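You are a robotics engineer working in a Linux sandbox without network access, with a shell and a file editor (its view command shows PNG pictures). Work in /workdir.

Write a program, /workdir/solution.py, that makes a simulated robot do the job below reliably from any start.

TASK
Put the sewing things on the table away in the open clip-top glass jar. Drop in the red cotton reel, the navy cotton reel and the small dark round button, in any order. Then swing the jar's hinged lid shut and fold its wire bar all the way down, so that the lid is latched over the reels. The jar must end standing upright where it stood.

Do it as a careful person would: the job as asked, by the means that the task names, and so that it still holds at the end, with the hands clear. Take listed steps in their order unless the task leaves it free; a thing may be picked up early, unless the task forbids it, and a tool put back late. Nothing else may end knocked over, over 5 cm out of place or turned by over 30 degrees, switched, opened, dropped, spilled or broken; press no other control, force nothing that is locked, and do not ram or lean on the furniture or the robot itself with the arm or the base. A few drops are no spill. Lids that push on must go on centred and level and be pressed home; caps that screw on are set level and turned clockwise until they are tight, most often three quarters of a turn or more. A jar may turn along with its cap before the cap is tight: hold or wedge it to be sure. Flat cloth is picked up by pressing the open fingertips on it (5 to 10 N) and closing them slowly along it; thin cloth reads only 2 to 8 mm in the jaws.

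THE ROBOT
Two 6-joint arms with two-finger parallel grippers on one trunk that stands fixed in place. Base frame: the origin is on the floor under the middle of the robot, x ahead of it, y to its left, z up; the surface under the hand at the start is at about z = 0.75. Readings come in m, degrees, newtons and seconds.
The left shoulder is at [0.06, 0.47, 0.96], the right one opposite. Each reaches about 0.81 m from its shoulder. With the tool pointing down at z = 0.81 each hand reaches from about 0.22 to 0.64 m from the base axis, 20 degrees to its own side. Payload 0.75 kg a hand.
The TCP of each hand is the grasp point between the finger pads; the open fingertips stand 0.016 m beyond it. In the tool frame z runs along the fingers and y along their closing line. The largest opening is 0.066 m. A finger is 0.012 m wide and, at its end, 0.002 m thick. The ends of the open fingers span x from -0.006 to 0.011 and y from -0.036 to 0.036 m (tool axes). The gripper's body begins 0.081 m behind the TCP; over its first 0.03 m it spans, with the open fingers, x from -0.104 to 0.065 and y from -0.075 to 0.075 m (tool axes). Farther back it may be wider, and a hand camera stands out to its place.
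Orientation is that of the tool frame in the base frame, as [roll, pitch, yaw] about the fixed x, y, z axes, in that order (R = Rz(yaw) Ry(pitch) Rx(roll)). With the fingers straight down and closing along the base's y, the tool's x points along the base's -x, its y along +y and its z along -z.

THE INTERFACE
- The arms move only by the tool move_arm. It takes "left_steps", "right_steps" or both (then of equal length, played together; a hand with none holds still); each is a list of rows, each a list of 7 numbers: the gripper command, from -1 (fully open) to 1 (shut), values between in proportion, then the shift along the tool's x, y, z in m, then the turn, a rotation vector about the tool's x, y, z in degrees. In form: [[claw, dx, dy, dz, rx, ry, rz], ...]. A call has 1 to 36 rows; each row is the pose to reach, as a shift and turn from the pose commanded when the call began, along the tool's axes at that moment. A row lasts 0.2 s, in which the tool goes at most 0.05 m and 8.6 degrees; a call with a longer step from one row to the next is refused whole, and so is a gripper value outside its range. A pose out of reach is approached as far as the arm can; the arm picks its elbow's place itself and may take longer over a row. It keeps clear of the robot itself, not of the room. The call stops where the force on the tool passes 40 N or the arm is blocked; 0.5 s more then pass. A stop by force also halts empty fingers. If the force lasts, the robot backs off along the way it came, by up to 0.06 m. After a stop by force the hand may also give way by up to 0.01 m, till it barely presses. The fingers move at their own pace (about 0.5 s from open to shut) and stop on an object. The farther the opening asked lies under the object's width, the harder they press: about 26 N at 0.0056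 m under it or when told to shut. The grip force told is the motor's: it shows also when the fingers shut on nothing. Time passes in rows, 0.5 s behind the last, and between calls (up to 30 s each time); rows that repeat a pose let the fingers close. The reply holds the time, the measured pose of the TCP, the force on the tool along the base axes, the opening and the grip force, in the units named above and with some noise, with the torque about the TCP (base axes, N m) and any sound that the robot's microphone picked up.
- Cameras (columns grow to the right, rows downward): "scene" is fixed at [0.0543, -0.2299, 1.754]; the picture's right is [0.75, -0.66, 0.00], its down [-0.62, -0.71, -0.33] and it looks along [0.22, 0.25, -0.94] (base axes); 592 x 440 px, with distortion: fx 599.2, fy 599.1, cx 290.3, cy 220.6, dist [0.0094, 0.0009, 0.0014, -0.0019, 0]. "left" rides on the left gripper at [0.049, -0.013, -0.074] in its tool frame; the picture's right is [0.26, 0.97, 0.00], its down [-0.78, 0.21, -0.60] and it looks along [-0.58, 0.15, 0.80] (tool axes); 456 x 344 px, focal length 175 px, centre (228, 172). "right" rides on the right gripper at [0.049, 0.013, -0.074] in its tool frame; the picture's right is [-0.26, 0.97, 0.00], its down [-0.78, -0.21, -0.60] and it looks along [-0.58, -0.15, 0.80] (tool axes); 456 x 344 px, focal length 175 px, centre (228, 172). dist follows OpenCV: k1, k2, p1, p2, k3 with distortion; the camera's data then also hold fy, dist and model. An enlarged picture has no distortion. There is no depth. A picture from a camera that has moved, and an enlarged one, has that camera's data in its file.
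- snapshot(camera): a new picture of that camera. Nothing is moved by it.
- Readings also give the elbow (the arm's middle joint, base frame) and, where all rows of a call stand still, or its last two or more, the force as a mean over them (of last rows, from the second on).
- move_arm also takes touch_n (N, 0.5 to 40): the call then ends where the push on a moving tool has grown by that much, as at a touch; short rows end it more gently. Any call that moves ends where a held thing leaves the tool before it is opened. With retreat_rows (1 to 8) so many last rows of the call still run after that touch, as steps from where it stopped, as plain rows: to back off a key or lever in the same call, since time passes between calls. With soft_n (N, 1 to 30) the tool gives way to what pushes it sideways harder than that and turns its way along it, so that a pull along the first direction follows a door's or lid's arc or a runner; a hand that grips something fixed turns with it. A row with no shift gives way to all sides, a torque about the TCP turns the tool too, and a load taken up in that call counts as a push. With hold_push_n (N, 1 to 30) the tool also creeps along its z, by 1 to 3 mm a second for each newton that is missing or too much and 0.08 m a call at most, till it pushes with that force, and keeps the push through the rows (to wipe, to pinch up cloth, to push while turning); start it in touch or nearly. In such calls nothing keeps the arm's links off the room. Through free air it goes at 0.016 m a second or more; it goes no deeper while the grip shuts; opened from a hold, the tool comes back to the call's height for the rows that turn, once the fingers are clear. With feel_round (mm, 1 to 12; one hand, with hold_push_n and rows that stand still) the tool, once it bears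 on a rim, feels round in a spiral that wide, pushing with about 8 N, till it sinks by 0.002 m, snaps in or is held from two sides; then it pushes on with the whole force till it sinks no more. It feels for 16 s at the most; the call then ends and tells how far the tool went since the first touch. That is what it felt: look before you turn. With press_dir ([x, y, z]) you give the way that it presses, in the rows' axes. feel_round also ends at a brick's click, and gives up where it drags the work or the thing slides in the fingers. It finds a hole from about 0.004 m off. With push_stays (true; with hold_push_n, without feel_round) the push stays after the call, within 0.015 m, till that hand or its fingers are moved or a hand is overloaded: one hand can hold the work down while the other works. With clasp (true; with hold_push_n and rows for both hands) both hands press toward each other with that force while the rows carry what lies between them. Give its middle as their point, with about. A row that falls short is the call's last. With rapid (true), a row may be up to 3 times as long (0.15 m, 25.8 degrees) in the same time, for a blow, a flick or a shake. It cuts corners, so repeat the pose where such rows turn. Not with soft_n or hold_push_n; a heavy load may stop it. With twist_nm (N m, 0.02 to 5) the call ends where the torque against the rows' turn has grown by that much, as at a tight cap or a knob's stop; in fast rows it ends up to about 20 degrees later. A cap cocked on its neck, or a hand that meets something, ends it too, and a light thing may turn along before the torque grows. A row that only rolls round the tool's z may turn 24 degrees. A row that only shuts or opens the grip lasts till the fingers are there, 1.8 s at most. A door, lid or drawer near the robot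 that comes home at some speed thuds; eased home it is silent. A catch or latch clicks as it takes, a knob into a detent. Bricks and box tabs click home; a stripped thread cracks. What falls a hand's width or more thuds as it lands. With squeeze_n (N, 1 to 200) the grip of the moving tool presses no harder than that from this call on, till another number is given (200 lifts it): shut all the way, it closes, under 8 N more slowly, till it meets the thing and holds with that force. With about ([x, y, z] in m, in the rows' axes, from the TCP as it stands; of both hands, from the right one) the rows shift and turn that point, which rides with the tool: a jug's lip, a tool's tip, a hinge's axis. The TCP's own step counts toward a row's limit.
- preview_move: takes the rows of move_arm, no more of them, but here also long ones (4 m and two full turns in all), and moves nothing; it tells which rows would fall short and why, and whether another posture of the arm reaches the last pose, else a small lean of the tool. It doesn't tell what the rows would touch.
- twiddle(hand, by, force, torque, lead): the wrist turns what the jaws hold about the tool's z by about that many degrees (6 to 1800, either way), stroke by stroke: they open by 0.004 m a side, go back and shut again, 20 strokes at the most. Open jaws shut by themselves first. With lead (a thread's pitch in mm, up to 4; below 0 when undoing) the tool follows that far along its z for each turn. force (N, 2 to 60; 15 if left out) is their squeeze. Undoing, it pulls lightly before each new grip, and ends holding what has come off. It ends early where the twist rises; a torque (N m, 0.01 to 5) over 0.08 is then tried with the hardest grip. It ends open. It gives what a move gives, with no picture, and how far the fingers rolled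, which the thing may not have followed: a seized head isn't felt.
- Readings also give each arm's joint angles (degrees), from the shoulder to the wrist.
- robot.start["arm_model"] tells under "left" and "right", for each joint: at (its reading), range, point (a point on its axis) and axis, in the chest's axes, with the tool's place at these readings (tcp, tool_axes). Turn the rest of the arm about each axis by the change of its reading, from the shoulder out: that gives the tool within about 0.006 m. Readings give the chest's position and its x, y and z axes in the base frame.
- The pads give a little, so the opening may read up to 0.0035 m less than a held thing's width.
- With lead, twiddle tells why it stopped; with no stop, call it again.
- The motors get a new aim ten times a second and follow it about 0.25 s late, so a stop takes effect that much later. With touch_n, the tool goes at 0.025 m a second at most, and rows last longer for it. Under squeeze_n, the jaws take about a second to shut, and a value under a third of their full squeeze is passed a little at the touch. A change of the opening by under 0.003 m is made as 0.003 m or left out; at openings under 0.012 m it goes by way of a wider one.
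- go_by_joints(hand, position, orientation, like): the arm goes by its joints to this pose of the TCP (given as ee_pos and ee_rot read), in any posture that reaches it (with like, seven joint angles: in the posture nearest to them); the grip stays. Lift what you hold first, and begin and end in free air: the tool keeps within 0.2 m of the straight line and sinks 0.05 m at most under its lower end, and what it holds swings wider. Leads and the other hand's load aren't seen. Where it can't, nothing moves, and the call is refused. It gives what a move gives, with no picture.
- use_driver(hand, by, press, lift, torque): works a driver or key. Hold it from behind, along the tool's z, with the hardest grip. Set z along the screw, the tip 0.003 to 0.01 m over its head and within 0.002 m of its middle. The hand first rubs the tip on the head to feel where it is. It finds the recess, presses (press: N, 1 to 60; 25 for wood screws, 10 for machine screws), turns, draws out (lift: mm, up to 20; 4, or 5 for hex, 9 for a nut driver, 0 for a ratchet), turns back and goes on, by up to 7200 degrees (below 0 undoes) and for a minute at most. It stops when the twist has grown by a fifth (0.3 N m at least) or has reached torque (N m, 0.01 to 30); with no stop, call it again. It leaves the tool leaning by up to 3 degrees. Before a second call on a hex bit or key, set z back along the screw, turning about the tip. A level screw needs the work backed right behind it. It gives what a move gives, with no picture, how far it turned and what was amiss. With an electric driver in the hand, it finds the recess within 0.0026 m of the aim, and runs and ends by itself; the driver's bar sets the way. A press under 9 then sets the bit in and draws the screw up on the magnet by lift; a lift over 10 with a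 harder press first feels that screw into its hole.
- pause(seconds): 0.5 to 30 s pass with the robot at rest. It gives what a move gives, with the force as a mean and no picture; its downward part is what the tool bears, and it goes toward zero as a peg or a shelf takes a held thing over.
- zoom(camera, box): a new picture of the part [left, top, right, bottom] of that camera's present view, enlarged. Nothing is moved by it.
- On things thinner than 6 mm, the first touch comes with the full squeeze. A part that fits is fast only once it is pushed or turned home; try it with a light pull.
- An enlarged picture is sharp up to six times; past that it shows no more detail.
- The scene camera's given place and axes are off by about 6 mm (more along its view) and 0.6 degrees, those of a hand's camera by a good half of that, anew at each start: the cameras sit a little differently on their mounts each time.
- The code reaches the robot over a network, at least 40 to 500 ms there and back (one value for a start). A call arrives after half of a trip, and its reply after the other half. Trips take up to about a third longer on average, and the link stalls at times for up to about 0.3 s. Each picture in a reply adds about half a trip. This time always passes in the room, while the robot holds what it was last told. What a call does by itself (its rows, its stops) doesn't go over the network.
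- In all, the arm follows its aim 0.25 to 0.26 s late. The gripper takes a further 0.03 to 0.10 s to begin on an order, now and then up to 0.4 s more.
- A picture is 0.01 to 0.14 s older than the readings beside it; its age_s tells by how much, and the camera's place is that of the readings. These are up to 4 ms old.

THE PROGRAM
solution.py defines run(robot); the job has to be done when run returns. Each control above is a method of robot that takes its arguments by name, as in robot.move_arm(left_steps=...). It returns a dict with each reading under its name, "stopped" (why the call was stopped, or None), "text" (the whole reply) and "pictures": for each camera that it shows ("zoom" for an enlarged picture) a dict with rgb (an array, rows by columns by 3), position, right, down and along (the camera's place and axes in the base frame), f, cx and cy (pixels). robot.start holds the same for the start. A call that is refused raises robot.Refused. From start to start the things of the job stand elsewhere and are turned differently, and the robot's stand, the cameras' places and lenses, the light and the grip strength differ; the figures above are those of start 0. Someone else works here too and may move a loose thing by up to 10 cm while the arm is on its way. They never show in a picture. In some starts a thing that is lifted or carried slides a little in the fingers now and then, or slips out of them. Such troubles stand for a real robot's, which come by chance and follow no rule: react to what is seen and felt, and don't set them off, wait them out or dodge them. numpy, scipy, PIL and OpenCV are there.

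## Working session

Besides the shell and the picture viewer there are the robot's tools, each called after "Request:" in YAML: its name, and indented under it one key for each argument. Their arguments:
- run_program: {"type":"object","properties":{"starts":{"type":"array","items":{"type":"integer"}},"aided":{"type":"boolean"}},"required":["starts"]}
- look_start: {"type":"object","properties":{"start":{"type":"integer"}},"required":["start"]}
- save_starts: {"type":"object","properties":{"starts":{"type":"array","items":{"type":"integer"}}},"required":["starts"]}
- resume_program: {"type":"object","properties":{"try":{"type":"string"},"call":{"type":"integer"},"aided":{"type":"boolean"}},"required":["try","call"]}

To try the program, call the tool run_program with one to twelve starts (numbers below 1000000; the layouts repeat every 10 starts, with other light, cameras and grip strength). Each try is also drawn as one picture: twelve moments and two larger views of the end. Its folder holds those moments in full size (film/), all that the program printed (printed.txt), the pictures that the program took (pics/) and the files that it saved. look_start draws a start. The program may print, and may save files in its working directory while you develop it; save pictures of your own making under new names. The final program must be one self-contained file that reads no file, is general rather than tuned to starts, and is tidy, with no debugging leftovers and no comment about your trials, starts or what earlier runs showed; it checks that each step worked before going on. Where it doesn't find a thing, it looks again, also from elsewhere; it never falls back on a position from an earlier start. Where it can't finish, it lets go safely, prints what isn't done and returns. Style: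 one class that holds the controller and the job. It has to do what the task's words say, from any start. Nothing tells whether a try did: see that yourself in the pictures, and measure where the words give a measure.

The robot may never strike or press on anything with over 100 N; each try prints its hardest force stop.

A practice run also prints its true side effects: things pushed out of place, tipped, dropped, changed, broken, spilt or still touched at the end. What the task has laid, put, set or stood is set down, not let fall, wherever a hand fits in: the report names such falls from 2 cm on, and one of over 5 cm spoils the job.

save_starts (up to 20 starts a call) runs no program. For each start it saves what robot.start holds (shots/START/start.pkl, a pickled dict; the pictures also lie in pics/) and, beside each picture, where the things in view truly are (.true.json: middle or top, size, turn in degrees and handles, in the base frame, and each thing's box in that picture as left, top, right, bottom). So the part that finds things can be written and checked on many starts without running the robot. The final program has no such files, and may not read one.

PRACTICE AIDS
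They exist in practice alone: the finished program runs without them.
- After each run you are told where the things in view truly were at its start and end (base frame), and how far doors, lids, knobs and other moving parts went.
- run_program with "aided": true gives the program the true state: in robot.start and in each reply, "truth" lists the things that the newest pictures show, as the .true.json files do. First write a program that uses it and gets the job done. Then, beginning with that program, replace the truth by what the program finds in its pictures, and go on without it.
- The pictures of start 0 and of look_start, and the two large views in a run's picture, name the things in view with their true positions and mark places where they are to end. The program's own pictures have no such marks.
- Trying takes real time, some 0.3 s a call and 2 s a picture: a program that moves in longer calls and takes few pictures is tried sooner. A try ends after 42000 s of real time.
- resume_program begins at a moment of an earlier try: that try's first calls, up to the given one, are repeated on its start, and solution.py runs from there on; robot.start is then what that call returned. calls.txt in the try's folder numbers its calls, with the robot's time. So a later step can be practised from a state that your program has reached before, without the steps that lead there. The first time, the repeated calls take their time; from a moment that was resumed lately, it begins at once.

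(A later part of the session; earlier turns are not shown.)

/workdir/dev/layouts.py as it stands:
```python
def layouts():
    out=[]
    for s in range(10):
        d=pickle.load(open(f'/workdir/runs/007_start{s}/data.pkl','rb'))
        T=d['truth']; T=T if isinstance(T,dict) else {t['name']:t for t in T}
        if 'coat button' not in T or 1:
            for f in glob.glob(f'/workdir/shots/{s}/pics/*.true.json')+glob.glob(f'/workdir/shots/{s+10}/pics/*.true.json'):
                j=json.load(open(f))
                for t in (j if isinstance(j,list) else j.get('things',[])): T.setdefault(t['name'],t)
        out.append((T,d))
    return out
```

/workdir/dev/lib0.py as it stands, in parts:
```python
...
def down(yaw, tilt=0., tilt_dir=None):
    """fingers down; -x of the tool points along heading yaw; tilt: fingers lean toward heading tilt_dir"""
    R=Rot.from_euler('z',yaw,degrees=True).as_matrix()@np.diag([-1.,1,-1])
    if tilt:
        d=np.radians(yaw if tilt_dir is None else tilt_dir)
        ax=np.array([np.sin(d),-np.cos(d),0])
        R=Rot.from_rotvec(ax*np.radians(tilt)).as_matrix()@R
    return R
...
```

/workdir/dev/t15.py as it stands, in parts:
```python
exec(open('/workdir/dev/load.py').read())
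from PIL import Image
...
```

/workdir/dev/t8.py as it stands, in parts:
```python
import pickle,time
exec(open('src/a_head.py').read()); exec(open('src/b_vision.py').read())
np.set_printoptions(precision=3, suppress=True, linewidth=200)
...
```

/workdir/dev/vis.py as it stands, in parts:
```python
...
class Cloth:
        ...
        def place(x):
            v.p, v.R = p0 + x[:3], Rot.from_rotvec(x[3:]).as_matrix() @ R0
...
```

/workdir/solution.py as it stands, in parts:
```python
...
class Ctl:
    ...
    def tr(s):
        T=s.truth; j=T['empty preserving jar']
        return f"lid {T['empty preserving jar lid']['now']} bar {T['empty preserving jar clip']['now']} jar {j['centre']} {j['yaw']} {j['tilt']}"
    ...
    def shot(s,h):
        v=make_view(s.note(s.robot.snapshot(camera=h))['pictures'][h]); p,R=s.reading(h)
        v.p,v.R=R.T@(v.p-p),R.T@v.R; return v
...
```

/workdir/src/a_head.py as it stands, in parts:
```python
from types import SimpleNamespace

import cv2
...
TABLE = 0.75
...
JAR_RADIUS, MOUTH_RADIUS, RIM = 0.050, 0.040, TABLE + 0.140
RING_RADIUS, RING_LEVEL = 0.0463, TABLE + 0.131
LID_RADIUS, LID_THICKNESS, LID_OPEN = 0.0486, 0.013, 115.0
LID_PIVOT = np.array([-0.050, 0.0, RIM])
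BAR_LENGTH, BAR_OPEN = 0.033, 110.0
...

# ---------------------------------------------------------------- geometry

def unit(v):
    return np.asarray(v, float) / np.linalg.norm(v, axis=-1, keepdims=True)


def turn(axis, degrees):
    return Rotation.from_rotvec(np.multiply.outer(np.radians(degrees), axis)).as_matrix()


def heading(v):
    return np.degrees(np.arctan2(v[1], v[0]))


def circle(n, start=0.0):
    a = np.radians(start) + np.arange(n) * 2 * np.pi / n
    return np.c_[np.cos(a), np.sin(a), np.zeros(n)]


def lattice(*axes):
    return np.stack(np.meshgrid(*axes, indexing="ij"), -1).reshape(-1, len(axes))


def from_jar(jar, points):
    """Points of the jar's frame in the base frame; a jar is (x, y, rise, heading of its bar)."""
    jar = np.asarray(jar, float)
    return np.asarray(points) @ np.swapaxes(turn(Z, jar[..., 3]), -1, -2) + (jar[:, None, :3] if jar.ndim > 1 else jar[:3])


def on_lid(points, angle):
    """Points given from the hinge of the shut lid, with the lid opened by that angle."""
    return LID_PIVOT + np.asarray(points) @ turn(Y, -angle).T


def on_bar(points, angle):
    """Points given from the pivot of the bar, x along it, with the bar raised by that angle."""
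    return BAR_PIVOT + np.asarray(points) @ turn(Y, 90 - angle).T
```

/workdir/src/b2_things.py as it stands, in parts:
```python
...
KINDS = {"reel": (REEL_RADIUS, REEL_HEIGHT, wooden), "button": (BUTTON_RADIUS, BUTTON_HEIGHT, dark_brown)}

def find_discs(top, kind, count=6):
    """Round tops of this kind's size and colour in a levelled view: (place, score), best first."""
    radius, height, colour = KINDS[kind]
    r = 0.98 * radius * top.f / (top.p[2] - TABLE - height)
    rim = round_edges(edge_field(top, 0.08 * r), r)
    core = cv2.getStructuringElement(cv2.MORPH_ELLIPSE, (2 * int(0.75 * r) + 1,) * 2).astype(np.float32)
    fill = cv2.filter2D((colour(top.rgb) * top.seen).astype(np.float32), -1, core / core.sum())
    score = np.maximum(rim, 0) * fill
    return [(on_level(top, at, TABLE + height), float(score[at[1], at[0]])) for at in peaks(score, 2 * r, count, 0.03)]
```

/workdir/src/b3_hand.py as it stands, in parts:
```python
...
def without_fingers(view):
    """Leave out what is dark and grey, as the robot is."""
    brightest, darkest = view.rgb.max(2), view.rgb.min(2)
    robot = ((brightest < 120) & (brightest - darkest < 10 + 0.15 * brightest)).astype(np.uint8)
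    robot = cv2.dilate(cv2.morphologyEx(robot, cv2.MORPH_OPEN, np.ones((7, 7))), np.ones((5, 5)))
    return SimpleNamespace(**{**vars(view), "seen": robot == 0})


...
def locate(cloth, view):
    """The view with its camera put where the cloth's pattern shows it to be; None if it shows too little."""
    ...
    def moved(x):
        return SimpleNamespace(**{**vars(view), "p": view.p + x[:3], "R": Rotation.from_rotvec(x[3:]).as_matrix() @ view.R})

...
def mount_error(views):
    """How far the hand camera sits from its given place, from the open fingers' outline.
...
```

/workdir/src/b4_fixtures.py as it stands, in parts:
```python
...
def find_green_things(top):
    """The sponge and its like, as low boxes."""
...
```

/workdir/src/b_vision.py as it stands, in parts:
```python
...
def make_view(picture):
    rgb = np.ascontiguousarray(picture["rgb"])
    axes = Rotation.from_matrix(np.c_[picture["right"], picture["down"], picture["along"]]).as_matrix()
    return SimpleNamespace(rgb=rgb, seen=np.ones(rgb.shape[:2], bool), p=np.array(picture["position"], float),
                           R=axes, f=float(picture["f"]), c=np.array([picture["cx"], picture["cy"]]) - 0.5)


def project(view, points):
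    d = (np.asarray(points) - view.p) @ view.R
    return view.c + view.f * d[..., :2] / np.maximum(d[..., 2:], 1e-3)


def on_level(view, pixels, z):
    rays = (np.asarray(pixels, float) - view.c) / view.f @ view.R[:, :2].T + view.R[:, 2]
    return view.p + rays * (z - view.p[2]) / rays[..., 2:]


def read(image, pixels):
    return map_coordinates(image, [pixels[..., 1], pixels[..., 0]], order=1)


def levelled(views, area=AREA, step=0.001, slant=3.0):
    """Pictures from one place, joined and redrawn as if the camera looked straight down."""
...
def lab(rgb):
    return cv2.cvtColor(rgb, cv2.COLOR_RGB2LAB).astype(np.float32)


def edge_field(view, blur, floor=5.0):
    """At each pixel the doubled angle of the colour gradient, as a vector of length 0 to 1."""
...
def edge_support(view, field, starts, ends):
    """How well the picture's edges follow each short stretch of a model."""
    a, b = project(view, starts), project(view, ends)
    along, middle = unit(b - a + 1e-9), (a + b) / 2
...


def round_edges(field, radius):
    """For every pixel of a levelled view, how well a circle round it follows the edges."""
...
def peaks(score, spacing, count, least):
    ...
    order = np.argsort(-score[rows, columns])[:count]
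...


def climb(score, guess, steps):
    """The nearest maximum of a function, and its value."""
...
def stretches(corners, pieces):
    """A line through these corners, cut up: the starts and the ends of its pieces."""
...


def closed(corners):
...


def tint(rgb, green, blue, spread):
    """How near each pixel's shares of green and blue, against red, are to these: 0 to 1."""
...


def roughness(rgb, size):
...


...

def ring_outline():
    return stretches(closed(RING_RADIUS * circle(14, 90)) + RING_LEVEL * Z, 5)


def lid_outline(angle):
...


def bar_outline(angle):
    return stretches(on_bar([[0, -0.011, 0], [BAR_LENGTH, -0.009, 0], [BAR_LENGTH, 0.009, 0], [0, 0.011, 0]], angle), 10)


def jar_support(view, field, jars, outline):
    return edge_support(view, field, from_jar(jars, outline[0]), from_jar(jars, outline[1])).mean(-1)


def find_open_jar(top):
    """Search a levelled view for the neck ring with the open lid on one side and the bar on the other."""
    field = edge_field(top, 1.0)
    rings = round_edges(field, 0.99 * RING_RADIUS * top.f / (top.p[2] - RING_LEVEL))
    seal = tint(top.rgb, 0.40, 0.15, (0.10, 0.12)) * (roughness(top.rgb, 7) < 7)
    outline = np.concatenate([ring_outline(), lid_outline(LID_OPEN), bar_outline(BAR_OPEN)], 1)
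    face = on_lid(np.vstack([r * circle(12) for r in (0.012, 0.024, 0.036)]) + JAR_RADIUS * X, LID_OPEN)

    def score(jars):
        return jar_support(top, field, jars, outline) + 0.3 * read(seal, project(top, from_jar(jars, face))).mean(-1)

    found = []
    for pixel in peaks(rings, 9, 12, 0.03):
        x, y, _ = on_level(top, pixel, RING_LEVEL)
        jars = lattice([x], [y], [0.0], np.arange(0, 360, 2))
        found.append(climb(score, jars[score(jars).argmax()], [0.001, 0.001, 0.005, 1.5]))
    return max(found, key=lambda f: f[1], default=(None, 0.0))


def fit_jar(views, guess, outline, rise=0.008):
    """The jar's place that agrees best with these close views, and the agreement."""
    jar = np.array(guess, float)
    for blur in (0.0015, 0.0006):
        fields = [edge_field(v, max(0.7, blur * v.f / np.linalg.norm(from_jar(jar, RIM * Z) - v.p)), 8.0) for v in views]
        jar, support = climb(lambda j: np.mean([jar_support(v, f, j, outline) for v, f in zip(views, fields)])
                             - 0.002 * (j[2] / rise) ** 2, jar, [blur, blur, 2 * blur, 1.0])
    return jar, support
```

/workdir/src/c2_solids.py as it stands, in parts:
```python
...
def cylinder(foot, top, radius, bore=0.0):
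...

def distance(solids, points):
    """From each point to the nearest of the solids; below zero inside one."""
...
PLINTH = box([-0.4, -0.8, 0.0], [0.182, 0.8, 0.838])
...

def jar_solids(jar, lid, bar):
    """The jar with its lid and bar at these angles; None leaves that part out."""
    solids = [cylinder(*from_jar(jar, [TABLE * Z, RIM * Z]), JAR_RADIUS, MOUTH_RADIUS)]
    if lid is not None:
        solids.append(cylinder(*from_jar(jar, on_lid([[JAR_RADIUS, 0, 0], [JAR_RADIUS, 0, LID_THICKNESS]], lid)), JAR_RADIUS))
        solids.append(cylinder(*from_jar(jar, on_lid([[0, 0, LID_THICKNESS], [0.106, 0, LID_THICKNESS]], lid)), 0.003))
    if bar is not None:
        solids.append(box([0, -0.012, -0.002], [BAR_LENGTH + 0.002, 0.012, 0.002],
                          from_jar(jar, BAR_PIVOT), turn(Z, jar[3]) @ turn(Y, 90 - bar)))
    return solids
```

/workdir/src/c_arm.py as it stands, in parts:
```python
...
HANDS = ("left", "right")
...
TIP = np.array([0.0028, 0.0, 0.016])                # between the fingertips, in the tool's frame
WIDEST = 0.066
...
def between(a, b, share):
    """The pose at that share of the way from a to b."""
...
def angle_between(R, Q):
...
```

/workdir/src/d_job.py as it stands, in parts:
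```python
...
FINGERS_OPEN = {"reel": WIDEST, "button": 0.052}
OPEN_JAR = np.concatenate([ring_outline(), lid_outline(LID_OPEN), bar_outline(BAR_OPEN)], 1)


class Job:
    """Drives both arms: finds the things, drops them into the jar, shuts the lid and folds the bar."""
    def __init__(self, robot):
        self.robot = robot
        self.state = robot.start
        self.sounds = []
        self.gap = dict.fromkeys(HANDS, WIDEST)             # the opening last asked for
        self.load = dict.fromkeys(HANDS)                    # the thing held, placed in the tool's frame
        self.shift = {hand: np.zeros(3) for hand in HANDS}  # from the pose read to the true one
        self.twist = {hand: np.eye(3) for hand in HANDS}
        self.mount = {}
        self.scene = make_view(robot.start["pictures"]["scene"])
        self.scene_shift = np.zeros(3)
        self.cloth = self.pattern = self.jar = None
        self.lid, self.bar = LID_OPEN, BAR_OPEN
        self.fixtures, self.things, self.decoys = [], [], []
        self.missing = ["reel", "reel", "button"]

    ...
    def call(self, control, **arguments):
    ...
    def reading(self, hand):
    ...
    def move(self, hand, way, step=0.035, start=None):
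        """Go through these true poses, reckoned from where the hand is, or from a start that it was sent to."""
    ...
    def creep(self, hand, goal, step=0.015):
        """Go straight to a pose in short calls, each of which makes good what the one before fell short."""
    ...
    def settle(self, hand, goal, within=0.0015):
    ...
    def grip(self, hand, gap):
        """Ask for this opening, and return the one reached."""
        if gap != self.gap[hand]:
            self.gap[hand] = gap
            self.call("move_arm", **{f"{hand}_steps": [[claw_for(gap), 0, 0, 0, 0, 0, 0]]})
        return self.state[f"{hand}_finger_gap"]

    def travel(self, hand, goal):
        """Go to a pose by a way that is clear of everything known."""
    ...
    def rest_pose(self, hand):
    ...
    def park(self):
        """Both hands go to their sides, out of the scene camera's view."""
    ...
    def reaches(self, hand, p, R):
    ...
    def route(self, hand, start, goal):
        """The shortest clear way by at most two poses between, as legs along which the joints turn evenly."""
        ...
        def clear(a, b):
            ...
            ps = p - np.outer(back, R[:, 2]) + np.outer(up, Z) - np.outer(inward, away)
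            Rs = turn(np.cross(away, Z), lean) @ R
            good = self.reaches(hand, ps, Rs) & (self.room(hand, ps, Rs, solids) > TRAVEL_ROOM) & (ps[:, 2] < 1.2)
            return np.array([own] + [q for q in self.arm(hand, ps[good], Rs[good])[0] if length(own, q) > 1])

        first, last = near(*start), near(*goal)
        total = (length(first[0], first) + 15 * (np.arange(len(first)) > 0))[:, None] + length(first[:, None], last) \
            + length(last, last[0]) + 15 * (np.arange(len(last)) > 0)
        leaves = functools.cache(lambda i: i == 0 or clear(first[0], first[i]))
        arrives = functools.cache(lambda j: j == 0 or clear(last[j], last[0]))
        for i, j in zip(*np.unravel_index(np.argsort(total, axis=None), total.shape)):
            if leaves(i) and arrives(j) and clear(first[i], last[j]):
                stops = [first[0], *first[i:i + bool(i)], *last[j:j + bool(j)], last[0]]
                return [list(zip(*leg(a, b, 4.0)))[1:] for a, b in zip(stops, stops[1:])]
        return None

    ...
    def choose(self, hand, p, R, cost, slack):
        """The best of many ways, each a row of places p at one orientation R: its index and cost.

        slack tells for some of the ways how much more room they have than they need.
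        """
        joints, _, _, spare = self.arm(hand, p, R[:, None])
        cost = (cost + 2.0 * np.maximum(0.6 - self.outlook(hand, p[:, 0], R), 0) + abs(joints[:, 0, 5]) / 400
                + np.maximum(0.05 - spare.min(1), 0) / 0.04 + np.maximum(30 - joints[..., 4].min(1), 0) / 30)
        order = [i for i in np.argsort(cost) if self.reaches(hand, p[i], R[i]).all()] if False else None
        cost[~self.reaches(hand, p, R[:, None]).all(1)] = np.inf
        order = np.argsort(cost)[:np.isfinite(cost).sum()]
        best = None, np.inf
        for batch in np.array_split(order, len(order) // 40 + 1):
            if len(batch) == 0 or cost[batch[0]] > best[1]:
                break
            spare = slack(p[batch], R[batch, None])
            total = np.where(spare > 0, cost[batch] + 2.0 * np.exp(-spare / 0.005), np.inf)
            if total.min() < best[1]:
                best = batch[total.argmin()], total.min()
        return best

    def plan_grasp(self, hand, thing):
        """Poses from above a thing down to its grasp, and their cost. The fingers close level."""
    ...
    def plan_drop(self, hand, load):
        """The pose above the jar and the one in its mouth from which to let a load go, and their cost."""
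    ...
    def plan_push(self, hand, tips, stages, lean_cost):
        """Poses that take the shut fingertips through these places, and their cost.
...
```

View /workdir/tmp/m.png

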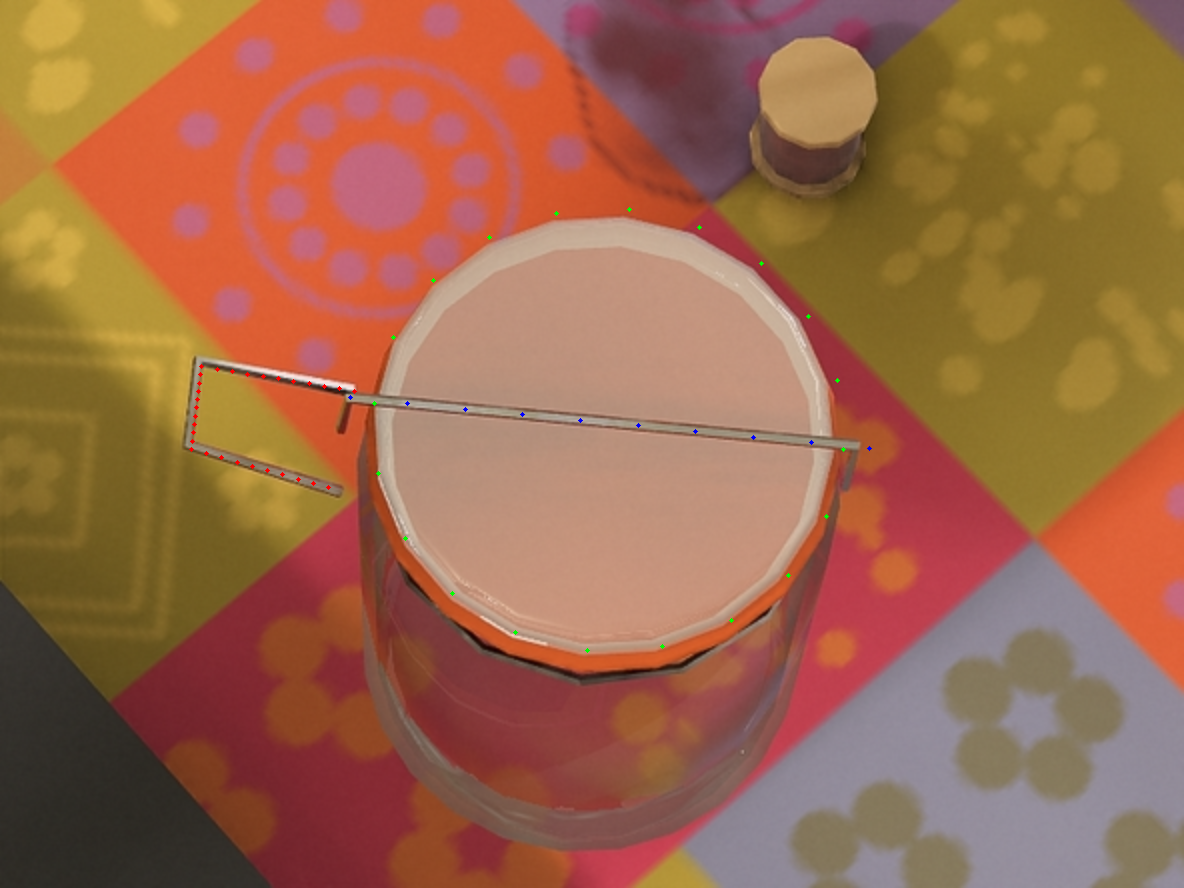

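```bash
cd /workdir; python3 - <<'E'
import re
def sub(f,a,b,c=1):
    s=open(f).read(); assert s.count(a)>=1,(f,a); open(f,'w').write(s.replace(a,b) if c==0 else s.replace(a,b,c))
sub('src/a_head.py','from types import SimpleNamespace\n','from functools import cache\nfrom types import SimpleNamespace\n')
sub('src/a_head.py','LID_RADIUS, LID_THICKNESS, LID_OPEN = 0.0486, 0.013, 115.0','LID_RADIUS, LID_THICKNESS, LID_OPEN = 0.0486, 0.016, 115.0')
sub('src/a_head.py','# ---------------------------------------------------------------- geometry\n','''# ---------------------------------------------------------------- geometry

def changed(record, **fields):
    return SimpleNamespace(**{**vars(record), **fields})

''')
s=open('src/b_vision.py').read()
i=s.index('def ring_outline')
s=s[:i]+'''def bar_outline(angle):
    return stretches(on_bar([[0, -0.011, 0], [BAR_LENGTH, -0.009, 0], [BAR_LENGTH, 0.009, 0], [0, 0.011, 0]], angle), 10)


def jar_outline(lid, bar):
    """The edges that show from above: the lid's seal, the bar, and the neck ring or else the lid's top with its wire."""
    parts = [stretches(on_lid(closed(LID_RADIUS * circle(20)) + [JAR_RADIUS, 0, 0.001], lid), 4), bar_outline(bar)]
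    if lid > 60:
        parts.append(stretches(closed(RING_RADIUS * circle(14, 90)) + RING_LEVEL * Z, 5))
    else:
        parts.append(stretches(on_lid(closed(RING_RADIUS * circle(20)) + [JAR_RADIUS, 0, 0.012], lid), 3))
        parts.append(stretches(on_lid([[0, 0, 0.015], [2 * JAR_RADIUS, 0, 0.015]], lid), 40))
    return np.concatenate(parts, 1)


def jar_support(view, field, jars, outline):
    return edge_support(view, field, from_jar(jars, outline[0]), from_jar(jars, outline[1])).mean(-1)


def find_jar(top, lid, bar):
    """Search a levelled view for the jar, by its round top first: its place, and the score."""
    field = edge_field(top, 1.0)
    level = RING_LEVEL if lid > 60 else RIM + 0.012
    rings = round_edges(field, 0.99 * RING_RADIUS * top.f / (top.p[2] - level))
    seal = tint(top.rgb, 0.40, 0.15, (0.10, 0.12)) * (roughness(top.rgb, 7) < 7) * (lid > 60)
    outline = jar_outline(lid, bar)
    face = on_lid(np.vstack([r * circle(12) for r in (0.012, 0.024, 0.036)]) + JAR_RADIUS * X, lid)

    def score(jars):
        return jar_support(top, field, jars, outline) + 0.3 * read(seal, project(top, from_jar(jars, face))).mean(-1)

    found = []
    for pixel in peaks(rings, 9, 12, 0.03):
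        x, y, _ = on_level(top, pixel, level)
        jars = lattice([x], [y], [0.0], np.arange(0, 360, 2))
        found.append(climb(score, jars[score(jars).argmax()], [0.001, 0.001, 0.005, 1.5]))
    return max(found, key=lambda f: f[1], default=(None, 0.0))


def fit_jar(view, guess, outline, rise):
    """The jar's place near a guess that agrees best with a close view, and the agreement; rise is its likely error in height."""
    jar = np.array(guess, float)
    scale = view.f / np.linalg.norm(from_jar(jar, RIM * Z) - view.p)
    coarse, fine = (edge_field(view, max(0.7, blur * scale), 8.0) for blur in (0.0015, 0.0006))
    near = jar + lattice(*[np.arange(-0.012, 0.0121, 0.002)] * 2, [0.0], np.arange(-9, 10, 3))
    jar = near[jar_support(view, coarse, near, outline).argmax()]
    for field, step in ((coarse, 0.0015), (fine, 0.0006)):
        jar, support = climb(lambda j: jar_support(view, field, j, outline) - 0.002 * (j[2] / rise) ** 2, jar, [step, step, step, 1.0])
    return jar, support


'''
open('src/b_vision.py','w').write(s)
sub('src/b3_hand.py','SimpleNamespace(**{**vars(view), "seen": robot == 0})','changed(view, seen=robot == 0)')
sub('src/b3_hand.py','SimpleNamespace(**{**vars(view), "p": view.p + x[:3], "R": Rotation.from_rotvec(x[3:]).as_matrix() @ view.R})','changed(view, p=view.p + x[:3], R=Rotation.from_rotvec(x[3:]).as_matrix() @ view.R)')
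s=open('src/b2_things.py').read()
i=s.index('def find_discs')
s=s[:i]+'''def make_thing(kind, place, score, axis=Z):
    """A reel or the button, with the place of its middle."""
    return SimpleNamespace(kind=kind, place=np.array(place), score=float(score), axis=axis, radius=KINDS[kind][0], height=KINDS[kind][1])


def find_discs(top, kind):
    """Things of this kind that stand in a levelled view, by the size and colour of their round tops."""
    radius, height, colour = KINDS[kind]
    r = 0.98 * radius * top.f / (top.p[2] - TABLE - height)
    rim = round_edges(edge_field(top, 0.08 * r), r)
    core = cv2.getStructuringElement(cv2.MORPH_ELLIPSE, (2 * int(0.75 * r) + 1,) * 2).astype(np.float32)
    fill = cv2.filter2D((colour(top.rgb) * top.seen).astype(np.float32), -1, core / core.sum())
    score = np.maximum(rim, 0) * fill
    return [make_thing(kind, on_level(top, at, TABLE + height) - height / 2 * Z, score[at[1], at[0]]) for at in peaks(score, 2 * r, 8, 0.1)]


def close_up(view, place, half):
    """A levelled view of what lies within so far of a place, with some sixty pixels across a reel."""
    middle = on_level(view, project(view, place), TABLE)[:2]
    size = (view.p[2] - TABLE) / (view.p[2] - place[2])
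    return levelled([view], np.array([middle - half * size, middle + half * size]), 0.0005 * size)


'''
open('src/b2_things.py','w').write(s)
sub('src/c2_solids.py','def jar_solids','''def thing_solid(thing):
    return cylinder(thing.place - thing.axis * thing.height / 2, thing.place + thing.axis * thing.height / 2, thing.radius)


def grasp_place(thing, R):
    """Where the TCP is when the fingertips reach a little past a thing's middle, or down to the table."""
    return thing.place - R @ (TIP - min(0.007, thing.place[2] - TABLE) * Z)


def jar_solids''')
sub('src/c2_solids.py','[[0, 0, LID_THICKNESS], [0.106, 0, LID_THICKNESS]], lid)), 0.003))','[[0, 0, 0.008], [0.104, 0, 0.008]], lid)), 0.008))')
sub('src/d_job.py','functools.cache','cache',0)
sub('src/d_job.py','OPEN_JAR = np.concatenate([ring_outline(), lid_outline(LID_OPEN), bar_outline(BAR_OPEN)], 1)\n','QUARTERS = ([0, 0, 298, 224], [294, 0, 592, 224], [0, 216, 298, 440], [294, 216, 592, 440])\n')
sub('src/d_job.py','        order = [i for i in np.argsort(cost) if self.reaches(hand, p[i], R[i]).all()] if False else None\n','')
sub('src/d_job.py','        self.mount = {}\n','        self.mount = {hand: np.zeros(3) for hand in HANDS}  # from a hand camera\'s given place to its true one\n        self.finger_shots = {hand: [] for hand in HANDS}\n')
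E
cat > src/e_job.py <<'E'

    # ------------------------------------------------------------ looking

    def zoom(self, box):
        view = make_view(self.call("zoom", camera="scene", box=box)["pictures"]["zoom"])
        return changed(view, p=view.p + self.scene_shift)

    def zoom_on(self, place, half):
        """An enlarged scene picture of what lies within so far of a place."""
        size = self.scene.rgb.shape[1::-1]
        reach = np.array([4 / 3, 1]) * half * self.scene.f / np.linalg.norm(place - self.scene.p)
        middle = np.clip(project(self.scene, place - self.scene_shift), reach, size - reach)
        return self.zoom([int(v) for v in (*(middle - reach), *(middle + reach))])

    def look(self, hand):
        """A view from the hand's camera; where it shows enough cloth, the hand's true pose is learnt from it."""
        shot = make_view(self.call("snapshot", camera=hand)["pictures"][hand])
        p, R = self.reading(hand)
        shot = changed(shot, p=R.T @ (shot.p - p), R=R.T @ shot.R)
        if self.state[f"{hand}_finger_gap"] > WIDEST - 0.001 and len(self.finger_shots[hand]) < 4:
            self.finger_shots[hand].append(shot)
            error, fit = mount_error(self.finger_shots[hand])
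            if fit > 0.4:
                self.mount[hand] = error
        eye = shot.p + self.mount[hand]
        guess, axes = self.pose(hand)
        view = changed(shot, p=guess + axes @ eye, R=axes @ shot.R)
        located = locate(self.cloth, view)
        if located is not None:
            axes = located.R @ shot.R.T
            shift = located.p - axes @ eye - p
            if np.linalg.norm(shift) < 0.04 and angle_between(R, axes) < 12:
                self.shift[hand], self.twist[hand] = shift, R.T @ axes
                return located
        return without_fingers(view)

    def map_table(self):
        """With the hands out of the way, draw the table as the scene camera sees it."""
        self.park()
        self.cloth = levelled([self.zoom(box) for box in QUARTERS])
        colourful = np.linalg.norm(lab(self.cloth.rgb)[..., 1:] - 128, axis=2) > 22
        self.pattern = np.minimum(1.5 * cv2.blur(colourful.astype(np.float32), (41, 41)), 1)

    def measure_jar(self, guess, lid, bar):
        """The jar's place by an enlarged scene picture, or None if it isn't near the guess in that state."""
        view = self.zoom_on(from_jar(guess, RIM * Z), 0.115)
        jar, support = fit_jar(view, guess, jar_outline(lid, bar), 0.02 if self.jar is None else 0.003)
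        return jar if support > 0.33 else None

    def find_jar(self):
        """Measure the jar where it was, or else search the map and then the hands' views for it."""
        jar = None if self.jar is None else self.measure_jar(self.jar, self.lid, self.bar)
        if jar is None:
            self.map_table()
            guess, score = find_jar(self.cloth, self.lid, self.bar)
            jar = self.measure_jar(guess, self.lid, self.bar) if score > 0.3 else None
        if jar is None:
            raise RuntimeError("the jar isn't found")
        self.jar = jar

    def sight_jar(self, view):
        """Correct the jar's place by a hand's close view; it must still be about where it was."""
        jar, support = fit_jar(view, self.jar, jar_outline(self.lid, self.bar), 0.003)
        return jar, support

    def on_table(self, thing):
        """Could this be a loose thing on the cloth, and no part of something else?"""
        return (distance([PLINTH, *self.fixtures], thing.place) > 0.005
                and np.linalg.norm(thing.place[:2] - self.jar[:2]) > JAR_RADIUS + 0.005
                and all(np.linalg.norm(thing.place - decoy) > 0.012 for decoy in self.decoys))

    def spot(self, view, thing, within):
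        """The thing as a close view shows it near its place, or None."""
        found = find_discs(close_up(view, thing.place, within + 0.03), thing.kind)
        return next((t for t in found if t.score > 0.25 and np.linalg.norm(t.place - thing.place) < within), None)

    def find_things(self):
        self.things = []
        for kind in KINDS:
            for guess in find_discs(self.cloth, kind):
                if guess.score > 0.3 and self.on_table(guess):
                    self.things.append(guess)

    def survey(self):
        """Find the jar, the fixtures and the true places of the cameras."""
        for hand in HANDS:
            self.move(hand, [self.rest_pose(hand)])
        self.find_jar()
        ray = from_jar(self.jar, RIM * Z) - self.scene.p
        self.scene_shift = -ray * self.jar[2] / ray[2]
        self.jar[:3] += self.scene_shift
        self.map_table()
        self.fixtures = find_green_things(self.cloth)
        for finder in (find_mill, find_dish):
            solids, score = finder(self.cloth)
            if score > 0.18:
                self.fixtures += solids
        for hand in HANDS:
            self.look(hand)

    # ------------------------------------------------------------ the job

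    def press(self, hand, way, most, done=lambda: False):
        """Go on along a direction in small steps till the hand is held up or done; then take the push back."""
        start, R = self.pose(hand)
        sent = 0.0
        while sent < most and not done() and sent - (self.pose(hand)[0] - start) @ way < 0.003:
            self.move(hand, [(start + 0.0015 * way, R)], start=(start, R))
            sent += 0.0015

    def pick(self, hand, thing, above):
        """Take hold of a thing and lift it, looking at it again on the way down."""
        R = above[1]
        self.grip(hand, WIDEST)
        self.travel(hand, above)
        planned = thing.place
        for back in (0.05, 0.02, 0.0):
            seen = self.spot(self.look(hand), thing, 0.015)
            if seen is None or np.linalg.norm(seen.place - planned) > 0.015:
                raise RuntimeError(f"the {thing.kind} isn't where it was seen")
            thing.place = seen.place
            if back < 0.03:
                self.grip(hand, FINGERS_OPEN[thing.kind])
            self.creep(hand, (grasp_place(thing, R) - back * R[:, 2], R), step=0.01)
            if back:
                self.settle(hand, (grasp_place(thing, R) - back * R[:, 2], R), within=0.002)
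        if thing.kind == "button":
            self.press(hand, -Z, 0.006)
        gap = self.grip(hand, 0.0)
        if not 2 * thing.radius - 0.009 < gap < 2 * thing.radius + 0.009:
            self.grip(hand, FINGERS_OPEN[thing.kind])
            raise RuntimeError(f"the fingers missed the {thing.kind}")
        p, R = self.pose(hand)
        self.things.remove(thing)
        self.load[hand] = changed(thing, place=R.T @ (thing.place - p))
        self.creep(hand, (p + 0.012 * Z, R), step=0.006)
        self.creep(hand, above, step=0.03)

    def holds(self, hand):
        if self.load[hand] and self.state[f"{hand}_finger_gap"] < 0.003:
            self.load[hand] = None
        return self.load[hand] is not None

    def drop(self, hand):
        """Carry the load into the jar's mouth and let it go."""
        load = self.load[hand]
        poses, _ = self.plan_drop(hand, load)
        if poses is None:
            raise RuntimeError("no room for the hand over the jar")
        above, inside = poses
        self.travel(hand, above)
        self.sight_jar(self.look(hand))
        self.creep(hand, between(above, inside, 0.6))
        self.sight_jar(self.look(hand))
        self.creep(hand, inside, step=0.01)
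        if not self.holds(hand):
            raise RuntimeError(f"the {load.kind} slipped")
        self.grip(hand, self.state[f"{hand}_finger_gap"] + 0.010)
        self.load[hand] = None
        self.missing.remove(load.kind)
        self.creep(hand, above)

    def best_grasp(self):
        plans = []
        for thing in self.things:
            for hand in HANDS:
                above, cost = self.plan_grasp(hand, thing)
                if above is not None:
                    load = changed(thing, place=above[1].T @ (thing.place - grasp_place(thing, above[1])))
                    plans.append((cost + self.plan_drop(hand, load)[1], hand, thing, above))
        return min(plans, key=lambda plan: plan[0], default=(np.inf,) * 4)

    def put_away(self):
        for _ in range(6):
            if not self.missing:
                return
            self.find_things()
            cost, hand, thing, above = self.best_grasp()
            if cost == np.inf:
                return
            try:
                self.pick(hand, thing, above)
                self.drop(hand)
            except RuntimeError as setback:
                print(setback)
            self.map_table()
            self.find_jar()

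    def lid_way(self):
        """The fingertips' places in the jar's frame: above and behind the lid, then round with it."""
        behind = on_lid([0.075, 0, LID_THICKNESS + 0.04], self.lid)
        angles = np.linspace(self.lid, 0, 12)
        radii = np.interp(angles, [0, 40], [0.060, 0.075])
        return np.array([behind + 0.05 * Z, behind] + [on_lid([r, 0, LID_THICKNESS], a) for r, a in zip(radii, angles)])

    def plan_lid(self, hand):
        tips = self.lid_way()
        stages = [(self.solids(), 0.02), (self.solids(), 0.012)] + [(self.solids(lid=None), 0.010)] * (len(tips) - 2)
        return self.plan_push(hand, from_jar(self.jar, tips), stages, lambda yaw, lean, toward: (
            (lean / 40) ** 2 + lean * (1 - np.cos(np.radians(toward))) / 40 + 0.5 * abs(np.sin(np.radians(2 * yaw)))))

    def shut_lid(self):
        hand, (R, cost) = min(((hand, self.plan_lid(hand)) for hand in HANDS), key=lambda plan: plan[1][1])
        if R is None:
            raise RuntimeError("no room for a hand behind the lid")

        def pose(tip):
            return from_jar(self.jar, tip) - R @ TIP, R

        tips = self.lid_way()
        self.grip(hand, WIDEST)
        self.travel(hand, pose(tips[0]))
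        self.sight_jar(self.look(hand))
        self.grip(hand, 0.0)
        self.creep(hand, pose(tips[1]))
        for tip in tips[2:-2]:
            self.creep(hand, pose(tip))
        self.look(hand)
        self.creep(hand, pose(tips[-2]))
        self.creep(hand, pose(tips[-1] + 0.003 * Z), step=0.004)
        self.press(hand, -Z, 0.012)
        self.lid = 0.0
        self.creep(hand, pose(tips[-1] + 0.04 * Z))

    def bar_way(self):
        """The fingertips' places in the jar's frame: above the bar's end, round with it, and away."""
        grip = [BAR_LENGTH - 0.002, 0, 0.004]
        start = on_bar(grip, self.bar)
        return np.array([start + [0.015, 0, 0.06], start + 0.015 * Z] + [on_bar(grip, a) for a in np.linspace(self.bar, 0, 12)]
                        + [on_bar(grip, 0) + 0.035 * X])

    def plan_bar(self, hand):
        tips = self.bar_way()
        jar = jar_solids(self.jar, 0.0, None)
        stages = [(self.solids(), 0.02), (self.solids(), 0.005)] + [(self.solids(bar=None), -0.001)] * (len(tips) - 3) + [(self.solids(bar=None), 0.012)]
        return self.plan_push(hand, from_jar(self.jar, tips), stages, lambda yaw, lean, toward: (
            (lean / 50) ** 2 + np.maximum(35 + lean * np.cos(np.radians(toward)), 0) / 20))

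    def fold_bar(self):
        hand, (R, cost) = min(((hand, self.plan_bar(hand)) for hand in HANDS), key=lambda plan: plan[1][1])
        if R is None:
            raise RuntimeError("no room for a hand beside the bar")

        def pose(tip):
            return from_jar(self.jar, tip) - R @ TIP, R

        tips = self.bar_way()
        self.grip(hand, WIDEST)
        self.travel(hand, pose(tips[0]))
        self.sight_jar(self.look(hand))
        self.grip(hand, 0.0)
        self.creep(hand, pose(tips[1]))
        self.look(hand)
        self.settle(hand, pose(tips[1]))
        self.sounds.clear()

        def clicked():
            return any("click" in sound for sound in self.sounds)

        for tip in tips[2:-2]:
            if not clicked():
                self.creep(hand, pose(tip), step=0.008)
        inward = -turn(Z, self.jar[3]) @ X
        for depth in np.arange(-0.003, 0.009, 0.0015):
            if not clicked():
                self.move(hand, [pose(tips[-2] - depth * X)])
        self.creep(hand, pose(tips[-1]))
        self.bar = 0.0

    def run(self):
        self.survey()
        self.put_away()
        self.shut_lid()
        self.park()
        self.find_jar()
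        self.fold_bar()
        self.park()
        self.find_jar()


def run(robot):
    Job(robot).run()
E
cat > dev/load.py <<'E'
import pickle,time,glob,json
exec(''.join(open(f'/workdir/src/{f}.py').read() for f in ('a_head','b_vision','b2_things','b3_hand','c_arm','c2_solids','b4_fixtures','d_job','e_job')))
np.set_printoptions(precision=3, suppress=True, linewidth=200)
E
cat > dev/build.sh <<'E'
#!/bin/sh
cd /workdir; cat src/a_head.py src/b_vision.py src/b2_things.py src/b3_hand.py src/c_arm.py src/c2_solids.py src/b4_fixtures.py src/d_job.py src/e_job.py "$@" > solution.py
E
cat > dev/plan_test.py <<'E'
exec(open('/workdir/dev/load.py').read()); exec(open('/workdir/dev/layouts.py').read())
import sys
def describe(R):
    if R is None: return 'NONE'
    z=R[:,2]; return f"lean {np.degrees(np.arccos(-z[2])):.0f} to {heading(z):.0f} yaw {heading(-R[:,0]):.0f}"
def make(T,d):
    st=pickle.load(open('/workdir/shots/0/start.pkl','rb'))
    j=Job(SimpleNamespace(start=st))
    j.cloth=levelled([make_view(t) for t in d['tiles']])
    colourful = np.linalg.norm(lab(j.cloth.rgb)[..., 1:] - 128, axis=2) > 22
    j.pattern = np.minimum(1.5 * cv2.blur(colourful.astype(np.float32), (41, 41)), 1)
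    j.fixtures=find_green_things(j.cloth)
    for f in (find_mill,find_dish):
        so,sc=f(j.cloth)
        if sc>.18: j.fixtures+=so
    t=T['empty preserving jar']; j.jar=np.array([*t['centre'][:2],0,t['yaw']-90.])
    j.things=[make_thing(n.split()[-1],T[n]['centre'],1) for n in T if n.split()[-1] in KINDS]
    return j
if __name__=='__main__':
  for s,(T,d) in enumerate(layouts()):
    j=make(T,d); print('==',s,j.jar,len(j.fixtures))
    for th in j.things:
        for h in HANDS:
            t0=time.time(); a,c=j.plan_grasp(h,th); t1=time.time()
            if a is None: continue
            load=changed(th,place=a[1].T@(th.place-grasp_place(th,a[1])))
            ps,c2=j.plan_drop(h,load); t2=time.time()
            r1=j.route(h,j.rest_pose(h),a); j.load[h]=load; keep=j.things; j.things=[t for t in keep if t is not th]
            r2=j.route(h,a,ps[0]) if ps else None; j.load[h]=None; j.things=keep; t3=time.time()
            print(th.kind,th.place[:2],h,f'{c:.1f}',describe(a[1]),'| drop',f'{c2:.1f}',ps and describe(ps[1][1]),ps and round((ps[1][0]+ps[1][1]@load.place)[2]-RIM,3),'| routes',r1 and [len(l) for l in r1],r2 and [len(l) for l in r2],f'{t1-t0:.1f} {t2-t1:.1f} {t3-t2:.1f}')
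    j.things=[]
    for h in HANDS:
        t0=time.time(); R,c=j.plan_lid(h); print('lid',h,f'{c:.1f}',describe(R if R is None else turn(Z,-j.jar[3])@R),f'{time.time()-t0:.1f}s')
    j.lid=0
    for h in HANDS:
        t0=time.time(); R,c=j.plan_bar(h); print('bar',h,f'{c:.1f}',describe(R if R is None else turn(Z,-j.jar[3])@R),f'{time.time()-t0:.1f}s')
E
python3 dev/plan_test.py
```

```text
== 0 [   0.277   -0.022    0.    -229.   ] 7Traceback (most recent call last):
  File "/workdir/dev/plan_test.py", line 24, in <module>
    t0=time.time(); a,c=j.plan_grasp(h,th); t1=time.time()
                        ~~~~~~~~~~~~^^^^^^
  File "<string>", line 746, in plan_grasp
  File "<string>", line 724, in choose
  File "<string>", line 655, in arm
  File "<string>", line 381, in posture
  File "<string>", line 36, in turn
  File "scipy/spatial/transform/_rotation.pyx", line 1280, in scipy.spatial.transform._rotation.Rotation.from_rotvec
ValueError: Expected `rot_vec` to have shape (3,) or (N, 3), got (396, 5, 3)
```

```bash
cd /workdir; python3 - <<'E'
s=open('src/a_head.py').read()
s=s.replace('''    return Rotation.from_rotvec(np.multiply.outer(np.radians(degrees), axis)).as_matrix()
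''','''    spins = np.multiply.outer(np.radians(degrees), axis)
    return Rotation.from_rotvec(spins.reshape(-1, 3)).as_matrix().reshape(*spins.shape, 3)
''')
open('src/a_head.py','w').write(s)
E
cat > dev/sub.py <<'E'
def sub(f,a,b,c=1):
    s=open(f).read(); assert s.count(a)>=1,(f,a); open(f,'w').write(s.replace(a,b) if c==0 else s.replace(a,b,c))
E
python3 dev/plan_test.py
```

```text
== 0 [   0.277   -0.022    0.    -229.   ] 7
reel [0.404 0.036] left 0.4 lean 8 to -120 yaw 60 | drop 2.9 lean 10 to -106 yaw 45 -0.003 | routes [37] [2, 5] 0.0 0.5 0.0
reel [ 0.412 -0.271] right 0.1 lean 8 to -160 yaw 20 | drop 2.9 lean 0 to 0 yaw -15 -0.003 | routes [13] [5, 18, 3] 0.0 0.5 0.3
button [ 0.356 -0.221] right 0.3 lean 0 to 0 yaw 50 | drop 2.4 lean 0 to 0 yaw -15 -0.011 | routes [11] [5, 23, 4] 0.0 0.4 0.5
lid left inf NONE 0.4s
lid right 1.6 lean 20 to 30 yaw -88 0.5s
bar left 1.9 lean 50 to 135 yaw -102 0.4s
bar right 2.8 lean 40 to -135 yaw 98 0.5s
== 1 [  0.362   0.001   0.    -54.   ] 7
reel [0.451 0.134] left 0.3 lean 0 to 0 yaw 60 | drop 4.4 lean 10 to -97 yaw 90 -0.003 | routes [36] [2, 11] 0.0 0.9 0.1
reel [ 0.441 -0.121] right 1.1 lean 8 to 70 yaw 70 | drop 3.3 lean 10 to 57 yaw 60 -0.003 | routes [14] [5, 7] 0.0 0.7 0.1
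button [ 0.256 -0.166] right 0.5 lean 8 to -150 yaw 30 | drop 2.9 lean 10 to 57 yaw 60 -0.011 | routes [16] [7, 7] 0.0 0.5 0.0
lid left 1.8 lean 20 to -45 yaw 88 0.3s
lid right 4.2 lean 40 to 75 yaw -86 0.4s
bar left inf NONE 0.6s
bar right 1.6 lean 40 to 180 yaw 90 0.2s
== 2 [ 0.41 -0.04  0.   36.  ] 6
reel [0.375 0.072] left 0.6 lean 16 to -120 yaw 60 | drop 4.5 lean 20 to -56 yaw 88 -0.003 | routes [34] [2, 13] 0.1 0.6 0.1
reel [0.375 0.072] right 3.6 lean 32 to 0 yaw -0 | drop 3.9 lean 10 to 91 yaw -105 -0.003 | routes [33, 4] [3, 19] 0.0 0.8 0.1
reel [ 0.233 -0.171] right 1.3 lean 8 to 170 yaw -10 | drop 3.9 lean 10 to 91 yaw -105 -0.003 | routes [25, 5] [5, 24, 7] 0.1 0.8 0.5
button [ 0.41  -0.166] right 1.2 lean 16 to 150 yaw -30 | drop 3.7 lean 10 to 91 yaw 0 -0.003 | routes [25] [2, 6] 0.1 0.8 0.0
lid left 3.5 lean 40 to -75 yaw 86 0.2s
lid right 2.2 lean 20 to -45 yaw 88 0.7s
bar left 2.9 lean 40 to -120 yaw 23 0.3s
bar right inf NONE 0.7s
== 3 [  0.41   -0.008   0.    -14.   ] 4
reel [0.488 0.147] left 0.1 lean 0 to 0 yaw -50 | drop 4.7 lean 20 to -94 yaw -58 -0.003 | routes [17] [2, 4] 0.0 0.5 0.0
reel [ 0.586 -0.204] right 0.7 lean 16 to -30 yaw 150 | drop 3.9 lean 20 to 93 yaw -90 -0.003 | routes [18] [2, 62] 0.0 0.5 0.1
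button [ 0.272 -0.028] right 4.5 lean 32 to 100 yaw -80 | drop 3.2 lean 20 to 93 yaw -74 -0.003 | routes [33] [6, 13] 0.1 0.4 0.2
lid left 2.5 lean 20 to -30 yaw 88 0.3s
lid right 2.5 lean 20 to 30 yaw 92 0.4s
bar left inf NONE 0.4s
bar right 2.9 lean 60 to 120 yaw -88 0.1s
== 4 [  0.374  -0.011   0.    -36.   ] 7
reel [0.213 0.151] left 0.9 lean 8 to 180 yaw -0 | drop 3.9 lean 10 to -97 yaw -0 -0.003 | routes [24] [5, 8, 8] 0.1 0.7 0.3
reel [ 0.409 -0.224] right 0.1 lean 8 to -140 yaw 40 | drop 3.4 lean 10 to 96 yaw 30 -0.003 | routes [13] [3, 8] 0.0 0.6 0.0
button [0.242 0.067] left 5.8 lean 40 to -130 yaw 50 | drop 3.7 lean 10 to -97 yaw 105 -0.003 | routes [25, 2] [8, 22] 0.2 0.7 0.8
lid left 1.9 lean 20 to -45 yaw 88 0.3s
lid right 3.2 lean 20 to 60 yaw 92 0.5s
bar left inf NONE 0.5s
bar right 1.9 lean 40 to 150 yaw -49 0.3s
== 5 [  0.416   0.146   0.    -83.   ] 6
reel [0.295 0.155] left 1.3 lean 8 to 40 yaw -140 | drop 2.8 lean nan to 0 yaw -75 -0.003 | routes [14, 5] [3, 12] 0.1 0.6 0.1
reel [0.295 0.155] right 3.0 lean 24 to 60 yaw -120 | drop 7.9 lean 50 to 60 yaw 60 0.005 | routes [32] [2, 42] 0.0 0.1 0.0
reel [ 0.295 -0.146] left 1.6 lean 24 to -80 yaw 100 | drop 2.8 lean nan to 0 yaw -75 -0.003 | routes [51, 2] [2, 50] 0.0 0.5 0.1
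reel [ 0.295 -0.146] right 0.1 lean 8 to -130 yaw 50 | drop 7.9 lean 50 to 60 yaw 60 0.005 | routes [13] [11, 3] 0.0 0.1 0.0
button [0.279 0.046] left 0.1 lean 0 to 0 yaw -50 | drop 2.4 lean nan to 0 yaw -75 -0.011 | routes [15, 5] [2, 12] 0.0 0.4 0.1
button [0.279 0.046] right 0.5 lean 8 to 140 yaw -40 | drop 7.1 lean 50 to 60 yaw 60 0.005 | routes [36] [26, 3] 0.0 0.1 0.0
lid left 2.3 lean 30 to -45 yaw 86 1.1s
lid right inf NONE 0.0s
bar left 3.2 lean 50 to 120 yaw -83 0.3s
bar right 2.0 lean 40 to 165 yaw 4 0.2s
== 6 [ 0.315  0.174  0.    54.   ] 7
reel [0.308 0.298] left 0.9 lean 24 to -130 yaw 50 | drop 2.8 lean 0 to 0 yaw -0 -0.003 | routes [23] [5, 9] 0.0 0.5 0.1
reel [ 0.314 -0.084] left 1.9 lean 16 to -40 yaw 140 | drop 2.8 lean 0 to 0 yaw -0 -0.003 | routes [27, 2] [7, 49] 0.0 0.5 0.2
reel [ 0.314 -0.084] right 0.1 lean 8 to -120 yaw 60 | drop inf None None | routes [15] None 0.0 0.2 0.0
button [0.308 0.051] right 2.2 lean 24 to 130 yaw -50 | drop inf None None | routes [34] None 0.1 0.3 0.0
lid left 1.7 lean 20 to 45 yaw -88 0.6s
lid right 3.2 lean 40 to 15 yaw -87 0.1s
bar left 1.3 lean 40 to 150 yaw -83 0.3s
bar right inf NONE 0.0s
== 7 [   0.415    0.153    0.    -244.   ] 6
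reel [0.31  0.339] left 0.1 lean 0 to 0 yaw -20 | drop 3.1 lean 0 to 0 yaw -90 -0.003 | routes [12] [14, 4] 0.0 0.6 0.1
reel [ 0.355 -0.216] right 0.3 lean 8 to -110 yaw 70 | drop inf None None | routes [12] None 0.0 0.1 0.0
button [0.275 0.137] left 0.5 lean 0 to 0 yaw -40 | drop 2.7 lean 0 to 0 yaw -90 -0.003 | routes [15, 3] [3, 17] 0.0 0.5 0.0
button [0.275 0.137] right 2.7 lean 24 to 90 yaw -90 | drop 13.3 lean 50 to 60 yaw -50 0.029 | routes [48] [2, 8] 0.0 0.1 0.0
lid left inf NONE 0.8s
lid right 4.2 lean 60 to -30 yaw -161 0.1s
bar left 1.4 lean 40 to 165 yaw -81 0.2s
bar right inf NONE 0.0s
== 8 [   0.322    0.044    0.    -120.   ] 7
reel [0.351 0.202] left 0.6 lean 16 to -120 yaw 60 | drop 2.7 lean 0 to 0 yaw 15 -0.003 | routes [30] [10, 8] 0.0 0.5 0.4
reel [ 0.379 -0.145] right 0.0 lean 0 to 0 yaw 50 | drop 3.5 lean 20 to 103 yaw -75 -0.003 | routes [13] [2, 34] 0.0 0.7 0.1
button [ 0.443 -0.07 ] right 0.3 lean 0 to 0 yaw 30 | drop 2.9 lean 20 to 103 yaw -59 -0.003 | routes [18] [25, 2] 0.0 0.6 0.1
lid left 1.3 lean 20 to -15 yaw 89 0.3s
lid right inf NONE 0.2s
bar left 3.0 lean 40 to 120 yaw -97 0.6s
bar right 1.8 lean 50 to -135 yaw 87 0.3s
== 9 [   0.407   -0.004    0.    -171.   ] 7
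reel [0.328 0.115] left 0.2 lean 0 to 0 yaw -10 | drop 3.8 lean 20 to -54 yaw -60 -0.003 | routes [21] [3, 13] 0.0 0.6 0.0
reel [0.328 0.115] right 2.5 lean 24 to 30 yaw 30 | drop 3.5 lean 20 to 93 yaw -90 -0.003 | routes [23, 2] [3, 22] 0.0 0.6 0.1
reel [ 0.503 -0.084] right 1.0 lean 24 to 100 yaw -80 | drop 3.5 lean 20 to 93 yaw -90 -0.003 | routes [36] [5, 9] 0.0 0.6 0.1
button [ 0.459 -0.153] right 0.2 lean 0 to 0 yaw 20 | drop 3.0 lean 20 to 93 yaw -90 -0.003 | routes [15] [2, 30] 0.0 0.5 0.0
lid left 5.5 lean 60 to 75 yaw -105 0.3s
lid right inf NONE 0.3s
bar left 1.8 lean 40 to 150 yaw -83 0.3s
bar right 1.5 lean 40 to 150 yaw -83 0.2s/workdir/dev/plan_test.py:5: RuntimeWarning: invalid value encountered in arccos
  z=R[:,2]; return f"lean {np.degrees(np.arccos(-z[2])):.0f} to {heading(z):.0f} yaw {heading(-R[:,0]):.0f}"
```

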